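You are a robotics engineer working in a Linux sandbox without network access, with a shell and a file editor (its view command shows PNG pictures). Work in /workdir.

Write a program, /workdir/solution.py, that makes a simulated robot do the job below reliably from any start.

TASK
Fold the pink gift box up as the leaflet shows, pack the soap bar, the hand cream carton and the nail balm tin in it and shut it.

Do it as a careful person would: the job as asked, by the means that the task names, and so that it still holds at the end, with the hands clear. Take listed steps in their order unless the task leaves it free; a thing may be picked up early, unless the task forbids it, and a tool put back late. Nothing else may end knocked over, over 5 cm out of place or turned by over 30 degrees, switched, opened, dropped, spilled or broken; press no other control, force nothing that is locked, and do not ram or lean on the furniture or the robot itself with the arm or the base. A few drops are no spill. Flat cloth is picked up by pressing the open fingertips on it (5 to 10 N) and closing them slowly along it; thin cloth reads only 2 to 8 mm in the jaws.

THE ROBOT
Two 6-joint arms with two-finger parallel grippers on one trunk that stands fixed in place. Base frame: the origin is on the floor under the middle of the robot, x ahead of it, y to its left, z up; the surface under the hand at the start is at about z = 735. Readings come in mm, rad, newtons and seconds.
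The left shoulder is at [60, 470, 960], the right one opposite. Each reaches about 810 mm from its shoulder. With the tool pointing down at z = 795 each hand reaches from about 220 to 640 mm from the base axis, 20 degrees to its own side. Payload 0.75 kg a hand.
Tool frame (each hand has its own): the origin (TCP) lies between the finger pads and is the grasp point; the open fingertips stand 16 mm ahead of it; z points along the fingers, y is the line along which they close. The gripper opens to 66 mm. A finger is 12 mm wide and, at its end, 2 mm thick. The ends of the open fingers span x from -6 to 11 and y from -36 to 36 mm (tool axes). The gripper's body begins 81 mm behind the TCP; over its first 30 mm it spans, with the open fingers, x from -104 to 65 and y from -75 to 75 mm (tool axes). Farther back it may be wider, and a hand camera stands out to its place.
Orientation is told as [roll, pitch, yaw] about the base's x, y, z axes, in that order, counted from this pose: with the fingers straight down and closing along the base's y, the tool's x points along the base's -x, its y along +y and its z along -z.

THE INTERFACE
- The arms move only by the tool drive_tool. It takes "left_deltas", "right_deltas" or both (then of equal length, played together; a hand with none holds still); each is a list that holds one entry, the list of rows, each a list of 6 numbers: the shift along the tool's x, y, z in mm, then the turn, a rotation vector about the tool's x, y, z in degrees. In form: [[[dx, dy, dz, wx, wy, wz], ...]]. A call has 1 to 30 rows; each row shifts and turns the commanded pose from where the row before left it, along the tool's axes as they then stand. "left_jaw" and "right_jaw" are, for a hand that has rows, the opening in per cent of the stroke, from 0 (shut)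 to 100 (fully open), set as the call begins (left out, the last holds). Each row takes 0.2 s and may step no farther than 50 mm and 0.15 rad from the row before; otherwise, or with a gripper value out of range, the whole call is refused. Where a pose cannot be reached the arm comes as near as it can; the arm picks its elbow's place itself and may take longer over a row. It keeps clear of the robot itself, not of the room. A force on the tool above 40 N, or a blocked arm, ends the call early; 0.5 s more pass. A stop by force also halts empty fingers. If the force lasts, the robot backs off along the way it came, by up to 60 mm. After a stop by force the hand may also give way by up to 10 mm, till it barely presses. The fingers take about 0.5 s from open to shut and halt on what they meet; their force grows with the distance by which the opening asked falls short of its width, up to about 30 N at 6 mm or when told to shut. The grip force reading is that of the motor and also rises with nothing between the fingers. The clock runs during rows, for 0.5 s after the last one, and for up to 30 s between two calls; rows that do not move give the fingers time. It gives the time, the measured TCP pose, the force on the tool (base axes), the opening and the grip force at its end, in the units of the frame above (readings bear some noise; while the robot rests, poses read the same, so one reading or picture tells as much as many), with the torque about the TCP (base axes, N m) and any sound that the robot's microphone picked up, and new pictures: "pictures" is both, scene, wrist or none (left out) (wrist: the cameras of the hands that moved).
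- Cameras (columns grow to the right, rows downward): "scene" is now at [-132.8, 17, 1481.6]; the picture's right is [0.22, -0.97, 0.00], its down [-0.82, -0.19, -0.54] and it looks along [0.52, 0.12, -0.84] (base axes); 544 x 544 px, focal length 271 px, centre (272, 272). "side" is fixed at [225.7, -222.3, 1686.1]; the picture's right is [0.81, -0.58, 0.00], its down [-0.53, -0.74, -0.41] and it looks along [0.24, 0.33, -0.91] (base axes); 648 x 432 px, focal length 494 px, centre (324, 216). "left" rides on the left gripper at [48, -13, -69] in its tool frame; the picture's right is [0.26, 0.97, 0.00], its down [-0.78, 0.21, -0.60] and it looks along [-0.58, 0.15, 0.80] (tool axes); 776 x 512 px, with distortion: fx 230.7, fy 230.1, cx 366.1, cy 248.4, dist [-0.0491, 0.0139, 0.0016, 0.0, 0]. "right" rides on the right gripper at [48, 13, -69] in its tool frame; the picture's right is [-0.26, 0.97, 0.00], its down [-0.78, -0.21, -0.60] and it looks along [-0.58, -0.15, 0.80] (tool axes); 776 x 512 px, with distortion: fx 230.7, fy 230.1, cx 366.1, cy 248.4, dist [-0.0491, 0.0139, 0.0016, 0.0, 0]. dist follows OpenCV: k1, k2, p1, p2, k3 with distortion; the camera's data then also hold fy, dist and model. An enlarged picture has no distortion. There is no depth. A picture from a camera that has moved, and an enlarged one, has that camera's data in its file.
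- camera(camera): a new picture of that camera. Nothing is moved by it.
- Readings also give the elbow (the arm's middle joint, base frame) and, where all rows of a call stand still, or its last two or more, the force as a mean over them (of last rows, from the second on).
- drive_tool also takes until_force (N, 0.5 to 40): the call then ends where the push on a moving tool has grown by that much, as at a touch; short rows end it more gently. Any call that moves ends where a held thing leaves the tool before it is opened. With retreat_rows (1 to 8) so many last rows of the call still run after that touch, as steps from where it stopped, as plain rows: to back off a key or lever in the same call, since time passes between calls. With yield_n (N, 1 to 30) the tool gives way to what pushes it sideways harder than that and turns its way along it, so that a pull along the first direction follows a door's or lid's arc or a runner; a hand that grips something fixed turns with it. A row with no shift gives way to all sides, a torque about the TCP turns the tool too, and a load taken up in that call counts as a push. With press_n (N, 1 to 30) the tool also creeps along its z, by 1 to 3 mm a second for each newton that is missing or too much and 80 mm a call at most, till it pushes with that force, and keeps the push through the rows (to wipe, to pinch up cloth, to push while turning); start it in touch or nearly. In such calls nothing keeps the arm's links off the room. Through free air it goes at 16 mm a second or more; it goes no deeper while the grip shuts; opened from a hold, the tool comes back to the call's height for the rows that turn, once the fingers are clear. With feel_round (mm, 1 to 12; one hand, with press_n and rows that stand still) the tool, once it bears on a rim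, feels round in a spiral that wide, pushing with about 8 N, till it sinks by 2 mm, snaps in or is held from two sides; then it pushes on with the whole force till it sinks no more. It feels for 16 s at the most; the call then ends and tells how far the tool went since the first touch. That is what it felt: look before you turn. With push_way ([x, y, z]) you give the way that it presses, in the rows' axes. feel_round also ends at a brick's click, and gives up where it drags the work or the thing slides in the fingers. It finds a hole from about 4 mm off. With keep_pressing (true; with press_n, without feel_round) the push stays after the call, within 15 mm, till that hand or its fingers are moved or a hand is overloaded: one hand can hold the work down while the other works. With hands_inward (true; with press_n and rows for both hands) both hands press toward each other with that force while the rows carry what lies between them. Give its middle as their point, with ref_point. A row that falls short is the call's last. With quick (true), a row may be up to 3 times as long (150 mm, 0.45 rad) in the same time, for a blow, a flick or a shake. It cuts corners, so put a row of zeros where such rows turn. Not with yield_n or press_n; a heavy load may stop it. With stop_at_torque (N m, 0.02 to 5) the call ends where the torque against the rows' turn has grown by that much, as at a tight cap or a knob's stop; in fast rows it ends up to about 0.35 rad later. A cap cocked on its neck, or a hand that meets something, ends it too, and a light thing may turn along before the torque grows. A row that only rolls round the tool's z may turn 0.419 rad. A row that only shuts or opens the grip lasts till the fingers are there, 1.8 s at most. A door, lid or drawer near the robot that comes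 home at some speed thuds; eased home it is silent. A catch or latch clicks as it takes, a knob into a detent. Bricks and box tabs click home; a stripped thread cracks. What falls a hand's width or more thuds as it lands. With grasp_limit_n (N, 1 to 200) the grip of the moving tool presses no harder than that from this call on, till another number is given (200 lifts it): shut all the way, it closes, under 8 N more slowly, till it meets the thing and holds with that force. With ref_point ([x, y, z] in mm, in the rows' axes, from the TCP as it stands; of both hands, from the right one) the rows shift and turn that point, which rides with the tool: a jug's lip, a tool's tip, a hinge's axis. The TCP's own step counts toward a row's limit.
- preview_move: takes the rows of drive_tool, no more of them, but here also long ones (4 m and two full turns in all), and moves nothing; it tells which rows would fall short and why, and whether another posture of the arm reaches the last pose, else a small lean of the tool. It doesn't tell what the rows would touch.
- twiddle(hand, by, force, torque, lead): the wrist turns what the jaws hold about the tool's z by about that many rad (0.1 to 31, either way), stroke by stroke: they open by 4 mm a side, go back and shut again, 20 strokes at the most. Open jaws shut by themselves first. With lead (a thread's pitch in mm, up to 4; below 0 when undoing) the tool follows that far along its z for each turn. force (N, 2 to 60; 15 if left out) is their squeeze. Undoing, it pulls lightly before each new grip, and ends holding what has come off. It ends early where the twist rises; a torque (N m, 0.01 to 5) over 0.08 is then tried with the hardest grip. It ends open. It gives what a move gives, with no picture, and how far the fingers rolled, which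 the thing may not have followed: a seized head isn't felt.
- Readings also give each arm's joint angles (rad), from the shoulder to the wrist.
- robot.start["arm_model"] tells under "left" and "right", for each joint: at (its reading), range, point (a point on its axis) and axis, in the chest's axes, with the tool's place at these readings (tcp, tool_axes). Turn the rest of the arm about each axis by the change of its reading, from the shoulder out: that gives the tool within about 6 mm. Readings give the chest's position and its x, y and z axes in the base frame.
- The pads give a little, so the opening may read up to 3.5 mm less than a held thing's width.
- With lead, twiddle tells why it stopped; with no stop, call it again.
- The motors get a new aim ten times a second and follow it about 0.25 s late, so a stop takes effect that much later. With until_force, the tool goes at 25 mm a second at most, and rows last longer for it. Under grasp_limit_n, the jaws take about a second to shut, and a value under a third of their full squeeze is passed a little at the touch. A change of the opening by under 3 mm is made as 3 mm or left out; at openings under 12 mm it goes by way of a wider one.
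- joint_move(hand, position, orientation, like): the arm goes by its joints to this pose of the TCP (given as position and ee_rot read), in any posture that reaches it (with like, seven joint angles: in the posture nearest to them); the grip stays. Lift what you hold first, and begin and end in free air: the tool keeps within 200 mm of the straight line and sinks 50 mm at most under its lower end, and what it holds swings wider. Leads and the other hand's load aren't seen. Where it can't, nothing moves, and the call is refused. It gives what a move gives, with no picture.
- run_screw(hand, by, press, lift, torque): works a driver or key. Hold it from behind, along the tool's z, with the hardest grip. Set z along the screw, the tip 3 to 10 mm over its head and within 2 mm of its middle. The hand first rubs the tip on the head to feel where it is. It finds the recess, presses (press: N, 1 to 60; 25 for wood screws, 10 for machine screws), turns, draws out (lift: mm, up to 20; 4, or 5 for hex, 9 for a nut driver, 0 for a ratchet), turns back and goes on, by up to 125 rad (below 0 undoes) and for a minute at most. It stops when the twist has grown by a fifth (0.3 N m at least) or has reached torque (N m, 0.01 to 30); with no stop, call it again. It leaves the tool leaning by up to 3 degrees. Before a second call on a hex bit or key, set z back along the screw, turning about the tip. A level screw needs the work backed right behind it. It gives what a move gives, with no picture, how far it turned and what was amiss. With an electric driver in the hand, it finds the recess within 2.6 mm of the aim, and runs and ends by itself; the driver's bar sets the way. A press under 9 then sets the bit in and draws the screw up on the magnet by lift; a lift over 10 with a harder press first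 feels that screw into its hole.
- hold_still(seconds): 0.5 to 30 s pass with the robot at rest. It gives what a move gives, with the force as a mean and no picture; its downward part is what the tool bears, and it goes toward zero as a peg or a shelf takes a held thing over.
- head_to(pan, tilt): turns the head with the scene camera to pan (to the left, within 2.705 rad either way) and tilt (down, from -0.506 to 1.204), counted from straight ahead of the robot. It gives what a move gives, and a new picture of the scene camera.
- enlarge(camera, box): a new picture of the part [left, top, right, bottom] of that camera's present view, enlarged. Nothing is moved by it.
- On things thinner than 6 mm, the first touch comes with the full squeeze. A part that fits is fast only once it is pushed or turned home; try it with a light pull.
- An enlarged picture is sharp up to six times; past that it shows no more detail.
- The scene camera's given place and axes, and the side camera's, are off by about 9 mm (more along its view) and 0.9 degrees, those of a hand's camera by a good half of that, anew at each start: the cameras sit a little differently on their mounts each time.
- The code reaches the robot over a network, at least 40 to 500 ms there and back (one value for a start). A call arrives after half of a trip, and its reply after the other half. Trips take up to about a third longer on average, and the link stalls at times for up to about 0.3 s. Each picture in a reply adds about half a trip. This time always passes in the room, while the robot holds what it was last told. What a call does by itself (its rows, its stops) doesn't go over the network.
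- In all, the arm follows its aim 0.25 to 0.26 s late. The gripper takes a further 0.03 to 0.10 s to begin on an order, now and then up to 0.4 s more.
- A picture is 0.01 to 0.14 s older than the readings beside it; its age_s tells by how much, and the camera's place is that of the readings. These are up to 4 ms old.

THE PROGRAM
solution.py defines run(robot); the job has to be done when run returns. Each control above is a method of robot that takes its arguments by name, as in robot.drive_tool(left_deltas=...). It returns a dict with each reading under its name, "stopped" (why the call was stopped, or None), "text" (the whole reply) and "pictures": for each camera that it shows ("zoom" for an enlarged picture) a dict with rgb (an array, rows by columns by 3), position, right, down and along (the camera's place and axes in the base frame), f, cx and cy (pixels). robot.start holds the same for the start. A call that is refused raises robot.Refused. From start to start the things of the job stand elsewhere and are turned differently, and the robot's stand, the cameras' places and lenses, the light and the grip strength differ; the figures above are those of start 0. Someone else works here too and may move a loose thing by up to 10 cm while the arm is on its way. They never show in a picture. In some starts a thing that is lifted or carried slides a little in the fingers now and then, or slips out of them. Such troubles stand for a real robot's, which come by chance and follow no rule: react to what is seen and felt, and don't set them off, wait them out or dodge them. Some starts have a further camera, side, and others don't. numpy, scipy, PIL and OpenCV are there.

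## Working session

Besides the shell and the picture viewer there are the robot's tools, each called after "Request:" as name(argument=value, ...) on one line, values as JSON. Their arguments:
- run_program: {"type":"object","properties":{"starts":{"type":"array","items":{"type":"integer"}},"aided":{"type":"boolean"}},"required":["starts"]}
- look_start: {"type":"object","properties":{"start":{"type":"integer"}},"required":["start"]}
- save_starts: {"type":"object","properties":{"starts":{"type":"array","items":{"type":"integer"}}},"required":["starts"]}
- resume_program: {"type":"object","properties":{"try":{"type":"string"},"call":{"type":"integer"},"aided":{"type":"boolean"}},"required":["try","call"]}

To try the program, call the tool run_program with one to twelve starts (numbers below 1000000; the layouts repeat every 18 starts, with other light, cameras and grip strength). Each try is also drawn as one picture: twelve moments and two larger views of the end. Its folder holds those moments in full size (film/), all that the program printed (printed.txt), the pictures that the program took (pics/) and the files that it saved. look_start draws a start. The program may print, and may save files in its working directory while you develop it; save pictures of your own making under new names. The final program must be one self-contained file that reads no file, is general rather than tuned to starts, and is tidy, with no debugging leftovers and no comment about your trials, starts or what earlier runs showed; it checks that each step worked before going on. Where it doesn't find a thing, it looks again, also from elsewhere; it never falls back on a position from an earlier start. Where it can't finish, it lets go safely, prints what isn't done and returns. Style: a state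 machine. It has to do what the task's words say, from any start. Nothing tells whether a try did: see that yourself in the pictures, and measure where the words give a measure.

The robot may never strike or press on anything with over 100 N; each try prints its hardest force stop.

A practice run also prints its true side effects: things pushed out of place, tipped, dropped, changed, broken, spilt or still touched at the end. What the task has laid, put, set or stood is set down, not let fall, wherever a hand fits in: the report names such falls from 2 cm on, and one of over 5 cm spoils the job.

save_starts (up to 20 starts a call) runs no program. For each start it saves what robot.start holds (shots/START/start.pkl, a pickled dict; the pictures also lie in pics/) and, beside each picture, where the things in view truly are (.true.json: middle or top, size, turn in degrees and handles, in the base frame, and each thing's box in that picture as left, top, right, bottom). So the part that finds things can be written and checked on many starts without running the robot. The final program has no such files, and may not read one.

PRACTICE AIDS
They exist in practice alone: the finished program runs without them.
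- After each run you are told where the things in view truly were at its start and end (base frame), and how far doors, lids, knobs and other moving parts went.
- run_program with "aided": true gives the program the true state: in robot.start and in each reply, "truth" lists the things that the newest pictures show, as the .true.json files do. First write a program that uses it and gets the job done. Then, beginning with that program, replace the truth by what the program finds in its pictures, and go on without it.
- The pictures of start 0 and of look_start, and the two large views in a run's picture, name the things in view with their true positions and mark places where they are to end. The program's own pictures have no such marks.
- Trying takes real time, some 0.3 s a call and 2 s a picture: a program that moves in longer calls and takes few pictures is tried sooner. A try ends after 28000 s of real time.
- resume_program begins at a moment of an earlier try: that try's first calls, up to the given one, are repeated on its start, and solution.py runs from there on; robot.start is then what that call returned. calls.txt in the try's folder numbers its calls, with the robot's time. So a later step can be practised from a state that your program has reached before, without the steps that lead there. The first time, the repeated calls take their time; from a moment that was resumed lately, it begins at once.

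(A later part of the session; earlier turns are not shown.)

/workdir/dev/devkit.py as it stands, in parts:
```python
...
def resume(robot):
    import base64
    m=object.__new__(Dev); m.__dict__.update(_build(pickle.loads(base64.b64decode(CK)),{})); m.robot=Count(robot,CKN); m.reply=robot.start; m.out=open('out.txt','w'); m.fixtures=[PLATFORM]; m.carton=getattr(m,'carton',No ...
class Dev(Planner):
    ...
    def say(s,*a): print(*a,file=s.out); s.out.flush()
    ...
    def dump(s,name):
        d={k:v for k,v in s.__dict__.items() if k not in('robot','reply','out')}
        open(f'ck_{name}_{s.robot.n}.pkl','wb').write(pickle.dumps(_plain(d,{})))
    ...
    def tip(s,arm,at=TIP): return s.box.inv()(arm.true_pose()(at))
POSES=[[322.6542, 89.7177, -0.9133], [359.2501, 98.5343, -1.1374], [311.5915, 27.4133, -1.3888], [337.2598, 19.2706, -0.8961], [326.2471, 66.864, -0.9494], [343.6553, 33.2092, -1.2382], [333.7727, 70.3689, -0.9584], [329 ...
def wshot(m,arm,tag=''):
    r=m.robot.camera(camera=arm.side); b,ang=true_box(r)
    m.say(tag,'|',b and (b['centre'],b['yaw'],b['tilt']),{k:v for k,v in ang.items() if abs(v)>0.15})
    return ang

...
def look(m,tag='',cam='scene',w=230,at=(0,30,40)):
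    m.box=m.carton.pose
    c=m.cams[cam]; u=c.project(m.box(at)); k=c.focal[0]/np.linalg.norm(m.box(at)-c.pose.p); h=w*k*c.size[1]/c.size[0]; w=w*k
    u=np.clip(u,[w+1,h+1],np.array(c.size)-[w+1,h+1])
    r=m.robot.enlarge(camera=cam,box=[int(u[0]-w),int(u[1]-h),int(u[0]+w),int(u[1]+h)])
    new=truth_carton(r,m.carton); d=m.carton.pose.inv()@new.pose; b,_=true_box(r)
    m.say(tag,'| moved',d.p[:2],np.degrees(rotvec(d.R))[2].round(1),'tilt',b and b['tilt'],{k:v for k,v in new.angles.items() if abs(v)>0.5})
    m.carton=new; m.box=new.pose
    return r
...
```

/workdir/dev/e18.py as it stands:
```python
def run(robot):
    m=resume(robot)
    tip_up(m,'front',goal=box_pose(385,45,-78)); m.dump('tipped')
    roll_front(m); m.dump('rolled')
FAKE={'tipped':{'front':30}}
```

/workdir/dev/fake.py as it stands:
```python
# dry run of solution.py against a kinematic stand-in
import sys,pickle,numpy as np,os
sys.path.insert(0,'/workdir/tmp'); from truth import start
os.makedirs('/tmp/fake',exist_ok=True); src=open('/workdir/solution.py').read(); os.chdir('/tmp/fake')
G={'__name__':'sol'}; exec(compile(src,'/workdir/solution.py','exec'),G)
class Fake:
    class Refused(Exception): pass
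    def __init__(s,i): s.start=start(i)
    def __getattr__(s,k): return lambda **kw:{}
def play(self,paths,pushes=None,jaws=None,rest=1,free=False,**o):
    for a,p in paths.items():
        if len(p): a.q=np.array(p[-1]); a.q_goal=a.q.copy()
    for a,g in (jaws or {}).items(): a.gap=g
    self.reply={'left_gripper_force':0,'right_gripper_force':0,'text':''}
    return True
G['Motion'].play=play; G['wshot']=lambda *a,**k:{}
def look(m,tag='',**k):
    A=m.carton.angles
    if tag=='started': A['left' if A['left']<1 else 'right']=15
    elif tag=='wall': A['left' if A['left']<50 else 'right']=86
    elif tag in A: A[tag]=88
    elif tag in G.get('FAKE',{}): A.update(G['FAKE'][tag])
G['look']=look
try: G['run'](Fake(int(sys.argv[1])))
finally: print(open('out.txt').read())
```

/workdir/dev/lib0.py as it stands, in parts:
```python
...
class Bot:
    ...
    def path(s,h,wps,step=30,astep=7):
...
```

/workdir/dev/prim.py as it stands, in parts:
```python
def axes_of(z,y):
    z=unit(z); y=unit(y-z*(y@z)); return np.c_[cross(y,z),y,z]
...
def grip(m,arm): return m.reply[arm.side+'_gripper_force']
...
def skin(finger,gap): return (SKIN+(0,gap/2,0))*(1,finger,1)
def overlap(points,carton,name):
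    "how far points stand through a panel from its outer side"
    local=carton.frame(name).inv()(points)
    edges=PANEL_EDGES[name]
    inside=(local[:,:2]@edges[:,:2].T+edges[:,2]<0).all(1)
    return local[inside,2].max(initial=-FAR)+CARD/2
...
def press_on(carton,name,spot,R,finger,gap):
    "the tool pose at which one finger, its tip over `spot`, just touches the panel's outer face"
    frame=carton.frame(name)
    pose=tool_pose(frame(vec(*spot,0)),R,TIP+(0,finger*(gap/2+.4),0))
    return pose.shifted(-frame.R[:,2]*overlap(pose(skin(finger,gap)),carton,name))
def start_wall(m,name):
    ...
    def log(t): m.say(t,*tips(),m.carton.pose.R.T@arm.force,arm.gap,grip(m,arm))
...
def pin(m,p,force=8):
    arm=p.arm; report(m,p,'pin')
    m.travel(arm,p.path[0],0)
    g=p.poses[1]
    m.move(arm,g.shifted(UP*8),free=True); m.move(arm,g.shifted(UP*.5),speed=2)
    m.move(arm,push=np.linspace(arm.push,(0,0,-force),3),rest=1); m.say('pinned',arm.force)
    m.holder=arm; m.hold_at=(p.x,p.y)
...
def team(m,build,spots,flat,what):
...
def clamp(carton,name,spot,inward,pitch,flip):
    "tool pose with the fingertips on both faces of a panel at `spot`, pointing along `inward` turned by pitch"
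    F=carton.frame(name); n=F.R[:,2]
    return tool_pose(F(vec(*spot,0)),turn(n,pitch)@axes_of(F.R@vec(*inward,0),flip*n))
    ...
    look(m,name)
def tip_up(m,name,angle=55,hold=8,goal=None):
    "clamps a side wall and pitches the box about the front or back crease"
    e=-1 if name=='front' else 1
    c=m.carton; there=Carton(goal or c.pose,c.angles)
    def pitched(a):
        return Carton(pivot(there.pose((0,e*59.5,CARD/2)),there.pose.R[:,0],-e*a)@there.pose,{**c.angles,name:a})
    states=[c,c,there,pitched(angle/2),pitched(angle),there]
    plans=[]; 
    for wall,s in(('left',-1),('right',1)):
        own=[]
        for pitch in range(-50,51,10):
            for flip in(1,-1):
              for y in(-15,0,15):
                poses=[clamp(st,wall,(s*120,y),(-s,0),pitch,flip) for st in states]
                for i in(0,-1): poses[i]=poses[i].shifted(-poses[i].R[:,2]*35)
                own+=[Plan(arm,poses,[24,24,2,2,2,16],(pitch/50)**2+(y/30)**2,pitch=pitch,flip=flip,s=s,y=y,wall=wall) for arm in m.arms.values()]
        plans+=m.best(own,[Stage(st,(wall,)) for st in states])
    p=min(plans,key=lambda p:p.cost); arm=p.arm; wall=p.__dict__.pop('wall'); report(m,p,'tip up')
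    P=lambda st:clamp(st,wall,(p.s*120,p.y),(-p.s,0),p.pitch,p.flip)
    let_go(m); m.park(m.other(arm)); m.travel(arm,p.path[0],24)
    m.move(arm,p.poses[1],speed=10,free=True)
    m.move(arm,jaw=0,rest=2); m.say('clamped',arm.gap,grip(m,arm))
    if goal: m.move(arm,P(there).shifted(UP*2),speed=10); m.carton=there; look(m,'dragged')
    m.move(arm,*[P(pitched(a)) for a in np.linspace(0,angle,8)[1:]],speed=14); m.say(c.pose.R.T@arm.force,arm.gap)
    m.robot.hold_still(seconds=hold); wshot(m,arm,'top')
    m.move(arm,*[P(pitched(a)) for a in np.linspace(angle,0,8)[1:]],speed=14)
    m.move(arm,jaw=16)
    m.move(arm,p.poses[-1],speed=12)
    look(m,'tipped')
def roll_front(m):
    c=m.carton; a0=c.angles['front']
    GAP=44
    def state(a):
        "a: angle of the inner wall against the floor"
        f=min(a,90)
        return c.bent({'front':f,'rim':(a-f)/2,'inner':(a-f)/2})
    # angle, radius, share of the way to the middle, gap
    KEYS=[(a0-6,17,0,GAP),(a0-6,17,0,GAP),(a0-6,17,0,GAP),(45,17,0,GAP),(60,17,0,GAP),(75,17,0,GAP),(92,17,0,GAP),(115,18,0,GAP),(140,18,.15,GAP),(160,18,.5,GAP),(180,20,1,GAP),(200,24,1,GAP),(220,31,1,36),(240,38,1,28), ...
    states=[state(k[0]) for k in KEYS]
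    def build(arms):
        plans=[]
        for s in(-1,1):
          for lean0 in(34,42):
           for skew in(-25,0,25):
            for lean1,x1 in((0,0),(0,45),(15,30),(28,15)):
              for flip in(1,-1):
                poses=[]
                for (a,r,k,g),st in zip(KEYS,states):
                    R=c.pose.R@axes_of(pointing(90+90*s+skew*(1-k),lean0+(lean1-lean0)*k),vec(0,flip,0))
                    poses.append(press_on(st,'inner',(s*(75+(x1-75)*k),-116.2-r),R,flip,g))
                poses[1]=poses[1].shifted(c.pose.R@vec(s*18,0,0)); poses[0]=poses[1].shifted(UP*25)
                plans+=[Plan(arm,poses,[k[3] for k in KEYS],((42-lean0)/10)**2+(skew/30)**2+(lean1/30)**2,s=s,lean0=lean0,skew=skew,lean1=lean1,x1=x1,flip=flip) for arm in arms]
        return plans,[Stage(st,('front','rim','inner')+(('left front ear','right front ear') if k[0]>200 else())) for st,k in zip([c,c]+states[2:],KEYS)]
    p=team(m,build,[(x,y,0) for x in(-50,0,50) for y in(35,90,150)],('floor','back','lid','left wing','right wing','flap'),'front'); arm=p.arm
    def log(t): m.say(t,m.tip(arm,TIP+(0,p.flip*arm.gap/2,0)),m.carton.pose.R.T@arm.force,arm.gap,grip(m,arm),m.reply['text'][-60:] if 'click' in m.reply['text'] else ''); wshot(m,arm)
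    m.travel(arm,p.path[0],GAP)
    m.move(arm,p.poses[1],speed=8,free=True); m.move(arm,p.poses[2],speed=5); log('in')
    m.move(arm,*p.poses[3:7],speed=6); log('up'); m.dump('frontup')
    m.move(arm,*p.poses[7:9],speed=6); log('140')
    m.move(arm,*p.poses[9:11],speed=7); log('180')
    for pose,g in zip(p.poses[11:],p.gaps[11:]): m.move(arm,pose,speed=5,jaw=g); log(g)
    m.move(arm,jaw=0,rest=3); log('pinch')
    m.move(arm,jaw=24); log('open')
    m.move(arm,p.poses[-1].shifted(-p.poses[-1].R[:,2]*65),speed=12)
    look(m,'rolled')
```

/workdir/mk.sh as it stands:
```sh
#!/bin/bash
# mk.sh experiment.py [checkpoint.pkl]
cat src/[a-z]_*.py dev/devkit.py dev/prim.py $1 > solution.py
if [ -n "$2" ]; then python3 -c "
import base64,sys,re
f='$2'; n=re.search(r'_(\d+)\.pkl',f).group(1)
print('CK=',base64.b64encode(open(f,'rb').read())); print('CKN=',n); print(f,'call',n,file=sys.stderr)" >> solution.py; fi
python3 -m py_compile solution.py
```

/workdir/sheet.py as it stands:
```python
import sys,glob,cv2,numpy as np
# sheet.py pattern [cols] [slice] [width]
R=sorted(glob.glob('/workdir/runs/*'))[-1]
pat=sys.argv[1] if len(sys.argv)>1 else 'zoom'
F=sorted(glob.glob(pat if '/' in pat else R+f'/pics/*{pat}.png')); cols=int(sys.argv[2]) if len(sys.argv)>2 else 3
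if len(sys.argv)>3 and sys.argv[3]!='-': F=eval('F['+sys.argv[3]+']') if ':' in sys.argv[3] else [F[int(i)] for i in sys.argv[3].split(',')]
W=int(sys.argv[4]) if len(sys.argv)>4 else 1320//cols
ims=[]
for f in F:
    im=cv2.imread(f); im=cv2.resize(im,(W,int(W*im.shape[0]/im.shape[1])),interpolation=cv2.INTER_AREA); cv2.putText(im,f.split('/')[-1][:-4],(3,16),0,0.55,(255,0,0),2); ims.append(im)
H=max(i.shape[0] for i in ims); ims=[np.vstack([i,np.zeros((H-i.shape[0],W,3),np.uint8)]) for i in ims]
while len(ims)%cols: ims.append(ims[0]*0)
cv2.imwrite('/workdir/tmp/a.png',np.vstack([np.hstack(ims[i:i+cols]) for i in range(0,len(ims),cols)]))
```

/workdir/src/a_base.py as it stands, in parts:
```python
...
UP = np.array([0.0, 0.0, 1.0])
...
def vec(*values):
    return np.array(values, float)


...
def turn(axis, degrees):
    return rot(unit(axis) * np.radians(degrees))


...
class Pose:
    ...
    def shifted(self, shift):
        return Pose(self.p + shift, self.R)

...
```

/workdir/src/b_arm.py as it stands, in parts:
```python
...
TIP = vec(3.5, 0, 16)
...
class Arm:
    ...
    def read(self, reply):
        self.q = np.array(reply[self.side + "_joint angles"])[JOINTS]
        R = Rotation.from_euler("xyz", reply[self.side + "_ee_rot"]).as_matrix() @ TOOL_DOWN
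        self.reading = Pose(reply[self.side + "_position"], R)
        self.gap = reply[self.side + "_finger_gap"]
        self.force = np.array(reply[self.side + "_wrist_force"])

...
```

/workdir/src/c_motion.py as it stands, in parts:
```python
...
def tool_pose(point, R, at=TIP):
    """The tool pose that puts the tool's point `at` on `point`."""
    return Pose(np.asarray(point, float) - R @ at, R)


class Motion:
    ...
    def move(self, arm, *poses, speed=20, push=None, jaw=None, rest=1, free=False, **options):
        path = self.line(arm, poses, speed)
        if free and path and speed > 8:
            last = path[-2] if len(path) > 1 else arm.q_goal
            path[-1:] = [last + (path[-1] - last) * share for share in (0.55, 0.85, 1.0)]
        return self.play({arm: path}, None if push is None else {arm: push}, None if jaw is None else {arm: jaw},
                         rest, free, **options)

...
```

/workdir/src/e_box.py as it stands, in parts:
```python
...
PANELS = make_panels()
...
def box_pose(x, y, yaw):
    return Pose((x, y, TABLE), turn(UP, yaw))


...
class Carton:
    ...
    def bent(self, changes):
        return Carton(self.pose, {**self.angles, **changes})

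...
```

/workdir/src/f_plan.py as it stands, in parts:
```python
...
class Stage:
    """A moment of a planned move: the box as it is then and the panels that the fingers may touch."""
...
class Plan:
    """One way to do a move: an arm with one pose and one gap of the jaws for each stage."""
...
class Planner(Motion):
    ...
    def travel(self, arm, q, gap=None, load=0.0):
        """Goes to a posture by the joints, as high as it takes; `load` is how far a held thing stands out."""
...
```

```bash
cd /workdir; python3 - <<'E'
s=open('dev/prim.py').read()
a=s.index("    KEYS=[(a0-6"); b=s.index("    states=[state(k[0])")
s=s[:a]+"    KEYS=[(a0-3,12,0,0),(a0-3,12,0,0),(a0-3,12,0,0),(45,12,0,0),(60,13,0,0),(75,14,0,0),(92,16,0,0),(115,18,0,14),(140,18,.15,28),(160,18,.5,GAP),(180,20,1,GAP),(200,24,1,GAP),(220,31,1,36),(240,38,1,28),(255,42,1,19),(270,42,1,8)]\n"+s[b:]
s=s.replace("for lean0 in(34,42):","for lean0 in(40,45):").replace("((42-lean0)/10)**2","((45-lean0)/10)**2")
s=s.replace("poses.append(press_on(st,'inner',(s*(75+(x1-75)*k),-116.2-r),R,flip,g))","poses.append(press_on(st,('inner','front'),(s*(76+(x1-76)*k),-116.2-r),R,flip,g))")
s=s.replace('''    frame=carton.frame(name)
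    pose=tool_pose(frame(vec(*spot,0)),R,TIP+(0,finger*(gap/2+.4),0))
    return pose.shifted(-frame.R[:,2]*overlap(pose(skin(finger,gap)),carton,name))''','''    names=(name,) if isinstance(name,str) else name
    frame=carton.frame(names[0])
    pose=tool_pose(frame(vec(*spot,0)),R,TIP+(0,finger*(gap/2+.4),0))
    points=pose(skin(finger,gap))
    if gap<1: points=np.vstack([points,pose(skin(-finger,gap))])
    return pose.shifted(-frame.R[:,2]*max(overlap(points,carton,n) for n in names if n==names[0] or carton.angles['inner']<3))''')
s=s.replace("m.travel(arm,p.path[0],GAP)","m.travel(arm,p.path[0],0)")
s=s.replace('''    m.move(arm,*p.poses[7:9],speed=6); log('140')
    m.move(arm,*p.poses[9:11],speed=7); log('180')
    for pose,g in zip(p.poses[11:],p.gaps[11:]): m.move(arm,pose,speed=5,jaw=g); log(g)''','''    for pose,g,k in zip(p.poses[7:],p.gaps[7:],KEYS[7:]): m.move(arm,pose,speed=7,jaw=g); log(k[0])''')
s=s.replace("def tip_up(m,name,angle=55","def tip_up(m,name,angle=60")
open('dev/prim.py','w').write(s)
E
sed -i "s/box_pose(385,45,-78)/box_pose(390,40,-66)/; s/'front':30/'front':33/" dev/e18.py
./mk.sh dev/e18.py runs/021_start5/ck_rightfront_166.pkl; python3 dev/fake.py 5 2>&1 | cut -c1-200 | head -32
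```

```text
tip up left {'cost': 2.2, 'room': 12.4, 'pitch': -30.0, 'flip': -1.0, 's': -1.0, 'y': 15.0} q [0.6 0.7 1.4 0.5 1.3 0.7] [0.6 0.7 1.4 0.5 1.3 0.8]
clamped 0 0
[ 0.1 -1.4 13.5] 0
planning 1.1 0.7 cost 1.473666423035886
pin left {'cost': 0.1, 'room': 19.6, 'x': -50.0, 'y': 150.0, 'lean': 15.0, 'az': 30.0, 'yaw': 90.0} q [ 0.6  0.8  1.4  0.   0.8 -0.5] [ 0.6  0.8  1.4  0.   0.7 -0.5]
pinned [-1.3 -0.5 13.5]
front right {'cost': 1.4, 'room': 13.2, 's': 1.0, 'lean0': 45.0, 'skew': 0.0, 'lean1': 15.0, 'x1': 30.0, 'flip': -1.0} q [ 0.7  0.6  2.   1.2  0.8 -2.3] [ 1.   0.8  1.3  0.2  0.9 -1.1]
apart [66.6]
in [ 96.9 -77.8   9.3] [-0.2  1.5 -2.2] 0 0 
up [ 88.9 -13.3  73.8] [-0.2  1.5 -2.2] 0 0 
115 [87.   1.4 75.2] [-0.2  1.5 -2.2] 14 0 
140 [79.2  8.5 71.4] [-0.2  1.5 -2.2] 28 0 
160 [62.6 11.6 65.9] [-0.2  1.5 -2.2] 44 0 
180 [39.1 13.5 58.1] [-0.2  1.5 -2.2] 44 0 
200 [38.7 17.3 49.3] [-0.2  1.5 -2.2] 44 0 
220 [38.4 19.6 36.5] [-0.2  1.5 -2.2] 36 0 
240 [38.9 15.5 22.1] [-0.2  1.5 -2.2] 28 0 
255 [39.9  7.6 13.3] [-0.2  1.5 -2.2] 19 0 
270 [41.3 -3.4 10.8] [-0.2  1.5 -2.2] 8 0 
pinch [41.8 -7.4 10.8] [-0.2  1.5 -2.2] 0 0 
open [40.3  4.5 10.8] [-0.2  1.5 -2.2] 24 0 
runs/021_start5/ck_rightfront_166.pkl call 166
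```

Request:
resume_program(try="021_start5", call=166, aided=true)

```text
start 5: the program ran to its end; ended at 530 s after 50 calls; force stops 0; side effects: gift box back is still touched; gift box inner is still touched; gift box left back ear is still touched; picture: runs/022_start5/film.png
truly, at the start (base frame, mm): pink gift box middle [344.0, 34.0, 736.0], turned -71.0 degrees; soap bar middle [568.0, -235.0, 749.0], turned 152.0 degrees; pink gift box inside top [345.0, 34.0, 737.0], turned -71.0 degrees; hand cream carton middle [470.0, -223.0, 749.0], turned -126.0 degrees; nail balm tin middle [517.0, -309.0, 748.0], turned 146.0 degrees; gift goods tray middle [513.0, -252.0, 739.0], turned 146.0 degrees; pink gift box back wall middle [425.0, 62.0, 736.0], turned to -0.0 degrees (shut 90.0, open 0.0); pink gift box front wall middle [263.0, 6.0, 736.0], turned to -0.0 degrees (shut 90.0, open 0.0); pink gift box left side middle [307.0, 140.0, 736.0], turned to -0.0 degrees (shut 90.0, open 0.0); pink gift box wall top middle [236.0, -4.0, 736.0], turned to -0.0 degrees (shut 90.0, open 0.0); pink gift box left back ear middle [387.0, 167.0, 736.0], turned to 0.0 degrees (shut 90.0, open 0.0); pink gift box right side middle [380.0, -72.0, 736.0], turned to -0.0 degrees (shut 90.0, open 0.0); pink gift box left front ear middle [225.0, 111.0, 736.0], turned to -0.0 degrees (shut 90.0, open 0.0); pink gift box right back ear middle [460.0, -44.0, 736.0], turned to 0.0 degrees (shut 90.0, open 0.0); pink gift box inner wall middle [209.0, -13.0, 736.0], turned to -0.0 degrees (shut 90.0, open 0.0); pink gift box right front ear middle [298.0, -100.0, 736.0], turned to -0.0 degrees (shut 90.0, open 0.0)
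truly, at the end (base frame, mm): pink gift box middle [396.0, 42.0, 738.0], turned -65.0 degrees; soap bar middle [568.0, -235.0, 749.0], turned 152.0 degrees; pink gift box inside top [397.0, 42.0, 739.0], turned -65.0 degrees; hand cream carton middle [470.0, -223.0, 749.0], turned -126.0 degrees; nail balm tin middle [517.0, -309.0, 748.0], turned 146.0 degrees; pink gift box left back ear middle [416.0, 132.0, 772.0], turned to 95.4 degrees (shut 90.0, open 0.0); pink gift box inner wall middle [358.0, 25.0, 820.0], turned to 1.6 degrees (shut 90.0, open 0.0); pink gift box wall top middle [351.0, 22.0, 793.0], turned to 2.0 degrees (shut 90.0, open 0.0); pink gift box back wall middle [474.0, 77.0, 736.0], turned to 1.9 degrees (shut 90.0, open 0.0); pink gift box right front ear middle [384.0, -44.0, 775.0], turned to 110.4 degrees (shut 90.0, open 0.0); pink gift box front wall middle [346.0, 19.0, 766.0], turned to 99.6 degrees (shut 90.0, open 0.0); pink gift box left side middle [355.0, 132.0, 761.0], turned to 61.3 degrees (shut 90.0, open 0.0); pink gift box left lid wing middle [508.0, 205.0, 743.0], turned to 0.1 degrees (shut 90.0, open 0.0); pink gift box lid middle [548.0, 111.0, 743.0], turned to 7.1 degrees (shut 90.0, open 0.0); pink gift box right side middle [437.0, -47.0, 761.0], turned to 63.1 degrees (shut 90.0, open 0.0); pink gift box left front ear middle [323.0, 90.0, 775.0], turned to 109.2 degrees (shut 90.0, open 0.0)
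truly, parts that move: pink gift box back wall turns from 90 (shut) to 0 (open) degrees: -0 at the start, -7.5 to 2.7 on the way, 1.9 at the end; pink gift box front wall turns from 90 (shut) to 0 (open) degrees: -0 at the start, -0.2 to 135.9 on the way, 99.6 at the end; pink gift box left side turns from 90 (shut) to 0 (open) degrees: -0 at the start, -0 to 85.8 on the way, 61.3 at the end; pink gift box wall top turns from 90 (shut) to 0 (open) degrees: -0 at the start, -0.1 to 7.5 on the way, 2 at the end; pink gift box left back ear turns from 90 (shut) to 0 (open) degrees: 0 at the start, -0.9 to 147.4 on the way, 95.4 at the end; pink gift box right side turns from 90 (shut) to 0 (open) degrees: -0 at the start, -0 to 143.6 on the way, 63.1 at the end; pink gift box left front ear turns from 90 (shut) to 0 (open) degrees: -0 at the start, -1.3 to 155.8 on the way, 109.2 at the end; pink gift box right back ear turns from 90 (shut) to 0 (open) degrees: 0 at the start, -12.2 to 147.5 on the way, 87.7 at the end
```

```bash
cd /workdir; cut -c1-260 $(ls -d runs/*|tail -1)/out.txt | sed "s/'//g; s/left /l/g; s/right /r/g"; python3 sheet.py right 4
```

```text
tip up l{cost: 2.2, room: 12.4, pitch: -30.0, flip: -1.0, s: -1.0, y: 15.0} q [0.6 0.7 1.4 0.5 1.3 0.7] [0.6 0.7 1.4 0.5 1.3 0.8]
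clamped 0.8 19.3
dragged | moved [-1.  -3.9] -1.2 tilt 0 {left: 85.0, lfront ear: 87.5, lback ear: 87.1, right: 85.1, rfront ear: 86.9, rback ear: 87.9}
[-2.6  0.1  1.4] 0.8
top | ([363.0, 29.0, 791.0], -65.0, 60) {left: 84.7, lback ear: 87.1, lfront ear: 87.4, back: -1.5, front: 55.7, rim: 2.5, rback ear: 87.9, inner: 1.6, rfront ear: 86.9, lid: -0.3}
tipped | moved [-0.7  3.8] 1.3 tilt 0 {front: 28.8, rim: 1.2, back: 1.7, lid: 2.1, left: 85.7, lfront ear: 87.4, lback ear: 87.1, right: 85.1, rfront ear: 86.9, rback ear: 87.9}
planning 1.3 1.0 cost 2.1030397550911197
pin l{cost: 0.2, room: 13.8, x: -50.0, y: 90.0, lean: 15.0, az: 0.0, yaw: 180.0} q [0.7 0.7 1.5 0.2 0.7 1. ] [0.7 0.7 1.5 0.2 0.7 1. ]
pinned [-2.8  2.7 13.5]
held | moved [3.2 0.8] -0.4 tilt 0 {front: 28.8, rim: 1.2, lid: 5.4, flap: 0.9, left: 85.7, lfront ear: 87.4, lback ear: 87.1, right: 85.1, rfront ear: 86.9, rback ear: 87.9}
front r{cost: 2.0, room: 8.6, s: 1.0, lean0: 45.0, skew: 0.0, lean1: 15.0, x1: 30.0, flip: -1.0} q [ 0.7  0.6  2.   1.2  0.8 -2.3] [ 1.   0.8  1.3  0.2  0.9 -1.1]
apart [53.6]
in [  77.9 -133.8    3.3] [ 5.1 -3.5  5.2] 0.0 15.9 
 | ([391.0, 39.0, 736.0], -66.0, 0) {lback ear: 87.1, rfront ear: 86.9, inner: 1.3, rim: 1.2, left: 85.7, front: 28.8, lid: 5.4, rback ear: 87.9, right: 85.1}
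up [ 76.4 -70.5  69.7] [ 1.9 -3.9  0.5] 0.0 15.5 
 | ([390.0, 40.0, 739.0], -67.0, 3) {lback ear: 87.1, rfront ear: 88.9, back: 2.7, inner: 2.6, rim: 3.3, right: 84.9, left: 85.8, lid: 5.0, front: 84.7, rback ear: 87.9}
115 [ 76.3 -57.   70.1] [ 3.7 -6.3  1.2] 13.2 0.1 
 | ([390.0, 40.0, 739.0], -67.0, 3) {lback ear: 87.1, rfront ear: 98.0, back: 2.7, right: 84.8, inner: 5.9, rim: 7.5, left: 85.8, front: 91.1, lid: 5.0, rback ear: 87.9}
140 [ 72.3 -46.9  66.1] [ 3.7 -3.4  0.6] 28.0 0.2 
 | ([393.0, 40.0, 737.0], -66.0, 1) {lback ear: 87.1, rfront ear: 122.5, back: 1.1, inner: 3.5, rim: 5.0, right: 74.8, left: 75.3, front: 99.2, lid: 6.3, rback ear: 87.8}
160 [ 50.1 -44.9  62.3] [ 2.  -2.6  1.2] 43.6 0.0 
 | ([393.0, 40.0, 737.0], -66.0, 1) {lback ear: 88.4, rfront ear: 124.6, back: 1.3, rim: 6.7, inner: 5.8, front: 102.7, left: 72.3, right: 70.2, lid: 6.3, lfront ear: 127.7}
180 [ 29.9 -39.9  52.1] [ 2.9 -4.9  1.7] 43.6 0.1 
 | ([393.0, 40.0, 736.0], -66.0, 0) {lback ear: 88.0, rim: 3.0, inner: 2.4, front: 109.6, back: 0.3, rfront ear: 137.8, left: 70.3, lid: 6.3, right: 69.9, lfront ear: 138.5}
200 [ 30.2 -32.1  47.7] [ 3.3 -3.9  5.3] 43.6 0.0 
 | ([393.0, 40.0, 736.0], -66.0, 0) {lback ear: 90.0, rim: 1.6, inner: 1.5, front: 119.5, rfront ear: 151.0, left: 66.9, right: 63.8, lid: 6.3, lfront ear: 155.8}
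220 [ 30.  -23.6  41. ] [ 2.4 -1.6  9.9] 36.0 0.6 
 | ([393.0, 40.0, 736.0], -66.0, 0) {rim: 1.6, lback ear: 91.7, front: 131.8, inner: 1.5, rfront ear: 155.4, right: 53.8, left: 54.3, lid: 6.2, rback ear: 87.7}
240 [ 26.3 -38.6  22.7] [ 1.9 -2.7  8. ] 28.0 0.1 
 | ([393.0, 40.0, 736.0], -66.0, 0) {front: 135.9, rim: 1.4, lback ear: 91.5, inner: 1.4, rfront ear: 154.9, left: 48.6, right: 48.2, lid: 6.2, lfront ear: 155.2}
255 [ 25.6 -46.5  14.3] [ 1.8 -1.4  8.2] 18.4 0.1 
 | ([393.0, 40.0, 736.0], -66.0, 0) {front: 134.6, lback ear: 91.4, rim: 1.3, inner: 1.3, rfront ear: 152.8, left: 47.7, lid: 6.2, right: 47.7, lfront ear: 152.8}
270 [ 25.8 -54.8  13.7] [-2.8  5.1  1.2] 7.2 0.0 
 | ([393.0, 40.0, 736.0], -66.0, 0) {front: 115.6, rim: 3.1, lback ear: 91.6, rfront ear: 130.8, inner: 2.8, left: 53.0, right: 55.0, lid: 6.2, lfront ear: 129.3}
pinch [ 25.9 -57.6  13.5] [-2.8  4.3  0.1] 0.0 15.1 
 | ([393.0, 40.0, 736.0], -66.0, 0) {front: 115.6, rim: 3.2, lback ear: 91.6, rfront ear: 130.7, inner: 2.8, left: 53.0, right: 55.1, lid: 6.2, lfront ear: 129.2}
open [ 25.  -49.   12.8] [ 0.9 -1.4  3.3] 23.2 0.0 
 | ([396.0, 42.0, 736.0], -65.0, 0) {front: 121.2, lback ear: 91.9, rim: 0.8, rfront ear: 141.4, inner: 1.0, left: 54.3, lid: 7.1, right: 56.1, lfront ear: 139.4}
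rolled | moved [-1.   5.8] 0.8 tilt 2 {front: 99.6, rim: 2.0, inner: 1.6, back: 1.9, lid: 7.1, flap: 0.9, left: 61.3, lfront ear: 109.2, lback ear: 95.4, right: 63.1, rfront ear: 110.4, rback ear: 87.9}
```

```bash
cd /workdir; python3 - <<'E'
s=open('dev/prim.py').read()
a=s.index("def roll_front(m):")
s=s[:a]+'''BACK_SPOTS=[(x,y,(y>100)*3) for x in(-65,-30,30,65) for y in(30,85,150)]
BACK_FLAT=('floor','back','lid','left wing','right wing','flap')
def curled(c,front,curl): return c.bent({'front':front,'rim':curl/2,'inner':curl/2})
def raise_front(m):
    GAP=44
    def build(arms):
        c=m.carton; a0=c.angles['front']; plans=[]
        lift=[c.bent({'front':a}) for a in (a0,a0,a0,a0+12,a0+24,68,80)]
        bend=[curled(c,*k) for k in((80,0),(97,0),(85,20),(70,48),(62,75),(58,40),(58,40))]
        for x in(-55,-25,25,55):
          for lean in(0,12,24):
            for pitch in(-30,-15,0,15,30):
              for flip in(1,-1):
                poses=[]
                for st in lift:
                    k=(st.angles['front']-a0)/(80-a0)
                    R=c.pose.R@turn((1,0,0),lean+(10-lean)*k)@turn((0,1,0),pitch)@axes_of(-UP,vec(0,flip,0))
                    depth=14+10*k
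                    poses.append(tool_pose(st.frame('inner')(vec(x,-167.1+2*(1-k),0)),R,TIP+vec(0,-flip*(GAP/2-.4+.095*depth),-depth)))
                poses[1]=poses[1].shifted(c.pose.R@vec(0,-10-14*np.tan(np.radians(lean+5)),0)); poses[0]=poses[1].shifted(UP*30)
                poses+=[clamp(st,'inner',(x,-141),(0,1),pitch,flip) for st in bend]
                poses[-1]=poses[-1].shifted(-poses[-1].R[:,2]*40)
                plans+=[Plan(arm,poses,[GAP]*7+[4]*5+[24]*2,((12-lean)/20)**2+(pitch/30)**2,x=x,lean=lean,pitch=pitch,flip=flip) for arm in arms]
        return plans,[Stage(st,('inner',)) for st in lift+bend]
    p=team(m,build,BACK_SPOTS,BACK_FLAT,'front'); arm=p.arm
    def log(t): m.say(t,m.tip(arm),m.carton.pose.R.T@arm.force,arm.gap,grip(m,arm)); wshot(m,arm)
    m.travel(arm,p.path[0],GAP)
    m.move(arm,p.poses[1],speed=8,free=True); m.move(arm,p.poses[2],speed=4); log('in')
    m.move(arm,*p.poses[3:7],speed=6); log('up')
    m.move(arm,p.poses[7],speed=12,jaw=0,rest=2); log('clamp')
    m.move(arm,p.poses[8],speed=8); m.robot.hold_still(seconds=5); log('97')
    m.move(arm,*p.poses[9:12],speed=12); m.robot.hold_still(seconds=8); log('bent')
    m.move(arm,p.poses[12],speed=14); m.move(arm,jaw=24); m.move(arm,p.poses[13],speed=12)
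    look(m,'raised')
def roll_front(m):
    def build(arms):
        c=m.carton; a0=c.angles['front']; b0=c.angles['rim']+c.angles['inner']; plans=[]
        # front, curl, radius, gap
        KEYS=[(a0-10,b0,39,0),(a0-10,b0,39,0),(a0+4,b0+6,39,0),(76,b0+18,39,16),(84,72,40,36),(86,92,40,60),(88,115,40,60),(90,135,41,46),(90,152,42,32),(90,166,42,20),(90,180,42,8)]
        states=[curled(c,*k[:2]) for k in KEYS]
        for x in(-40,-15,15,40):
            for pitch in(-30,-15,0,15,30):
              for flip in(1,-1):
                R=c.pose.R@turn((0,1,0),pitch)@axes_of(-UP,vec(0,flip,0))
                poses=[press_on(st,'inner',(x,-116.2-k[2]),R,flip,k[3]) for k,st in zip(KEYS,states)]
                poses[0]=poses[0].shifted(UP*30)
                plans+=[Plan(arm,poses,[k[3] for k in KEYS],(pitch/30)**2,x=x,pitch=pitch,flip=flip) for arm in arms]
        return plans,[Stage(st,('front','rim','inner','left front ear','right front ear')) for st in [c,c]+states[2:]]
    p=team(m,build,BACK_SPOTS,BACK_FLAT,'roll'); arm=p.arm
    def log(t): m.say(t,m.tip(arm,TIP+(0,p.flip*arm.gap/2,0)),m.carton.pose.R.T@arm.force,arm.gap,grip(m,arm),m.reply['text'][-100:] if 'click' in m.reply['text'] else ''); wshot(m,arm)
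    m.travel(arm,p.path[0],0)
    m.move(arm,p.poses[1],speed=8,free=True)
    for i in range(2,len(p.poses)): m.move(arm,p.poses[i],speed=7,jaw=p.gaps[i]); log(i)
    m.move(arm,jaw=0,rest=3); log('pinch')
    m.move(arm,jaw=24); log('open')
    m.move(arm,p.poses[-1].shifted(-p.poses[-1].R[:,2]*65),speed=12)
    look(m,'rolled')
'''
open('dev/prim.py','w').write(s)
s=open('dev/devkit.py').read()
s=s.replace("def wshot(m,arm,tag=''):","def brief(ang): return ' '.join(f\"{''.join(w[0] for w in k.split()) if ' ' in k else k[:3]}={ang[k]:.0f}\" for k in PANELS if abs(ang.get(k,0))>1.5)\ndef wshot(m,arm,tag=''):")
s=s.replace("{k:v for k,v in ang.items() if abs(v)>0.15})","brief(ang))").replace("{k:v for k,v in new.angles.items() if abs(v)>0.5})","brief(new.angles))")
open('dev/devkit.py','w').write(s)
E
cat > dev/e18.py <<'E'
def run(robot):
    m=resume(robot)
    tip_up(m,'front',angle=66,goal=box_pose(372,25,-68)); m.dump('tipped')
    raise_front(m); m.dump('raised')
    roll_front(m); m.dump('rolled')
FAKE={'tipped':{'front':33},'raised':{'front':57,'rim':17,'inner':17}}
E
./mk.sh dev/e18.py runs/021_start5/ck_rightfront_166.pkl; python3 dev/fake.py 5 2>&1 | cut -c1-200 | head -32
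```

```text
tip up left {'cost': 3.4, 'room': 9.0, 'pitch': -50.0, 'flip': 1.0, 's': -1.0, 'y': 0.0} q [ 0.6  0.9  1.3  0.7  1.6 -2.5] [ 0.5  0.9  1.2  0.7  1.6 -2.4]
clamped 0 0
[ 0.1 -1.4 13.5] 0
planning 0.5 1.0 cost 5.222132756562059
pin left {'cost': 0.2, 'room': 18.6, 'x': -65.0, 'y': 85.0, 'lean': 15.0, 'az': 300.0, 'yaw': 0.0} q [ 0.7  0.8  1.4  0.4  1.  -2.2] [ 0.7  0.8  1.4  0.4  1.  -2.2]
pinned [-1.3 -0.5 13.5]
front right {'cost': 5.1, 'room': 10.1, 'x': 55.0, 'lean': 0.0, 'pitch': 30.0, 'flip': 1.0} q [0.9 0.4 2.  0.7 0.6 1.6] [0.8 0.5 1.7 0.6 1.  1.7]
apart [67.9]
in [ 73.  -95.9  46.1] [-0.3  1.5 -2.2] 44 0
up [ 61.4 -22.6  90.4] [-0.3  1.5 -2.2] 44 0
clamp [ 75.3 -43.9  81. ] [-0.3  1.5 -2.2] 0 0
97 [ 73.2 -20.   81.6] [-0.3  1.5 -2.2] 0 0
bent [ 74.6 -35.3  68.2] [-0.3  1.5 -2.2] 0 0
planning 0.4 1.6 cost 0.09533134689023032
roll (kept) right {'cost': 0.2, 'room': 18.0, 'x': 40.0, 'pitch': 0.0, 'flip': 1.0} q [ 1.1  0.5  1.5 -0.1  1.1  2.4] [ 1.   0.8  1.3 -0.1  1.   2.3]
2 [ 61.2 -54.5  90. ] [-0.3  1.5 -2.2] 0 0 
3 [ 58.2 -20.4  87.4] [-0.3  1.5 -2.2] 16 0 
4 [56.2  1.3 73.8] [-0.3  1.5 -2.2] 36 0 
5 [55.6  7.7 58.3] [-0.3  1.5 -2.2] 60 0 
6 [55.6  7.6 40.7] [-0.3  1.5 -2.2] 60 0 
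7 [56.1  2.5 26.5] [-0.3  1.5 -2.2] 46 0 
8 [56.9 -6.1 17.5] [-0.3  1.5 -2.2] 32 0 
9 [ 57.7 -15.3  12.9] [-0.3  1.5 -2.2] 20 0 
10 [ 58.6 -25.3  10.8] [-0.3  1.5 -2.2] 8 0 
pinch [ 59.  -29.3  10.8] [-0.3  1.5 -2.2] 0 0 
open [ 57.9 -17.4  10.8] [-0.3  1.5 -2.2] 24 0 
runs/021_start5/ck_rightfront_166.pkl call 166
```

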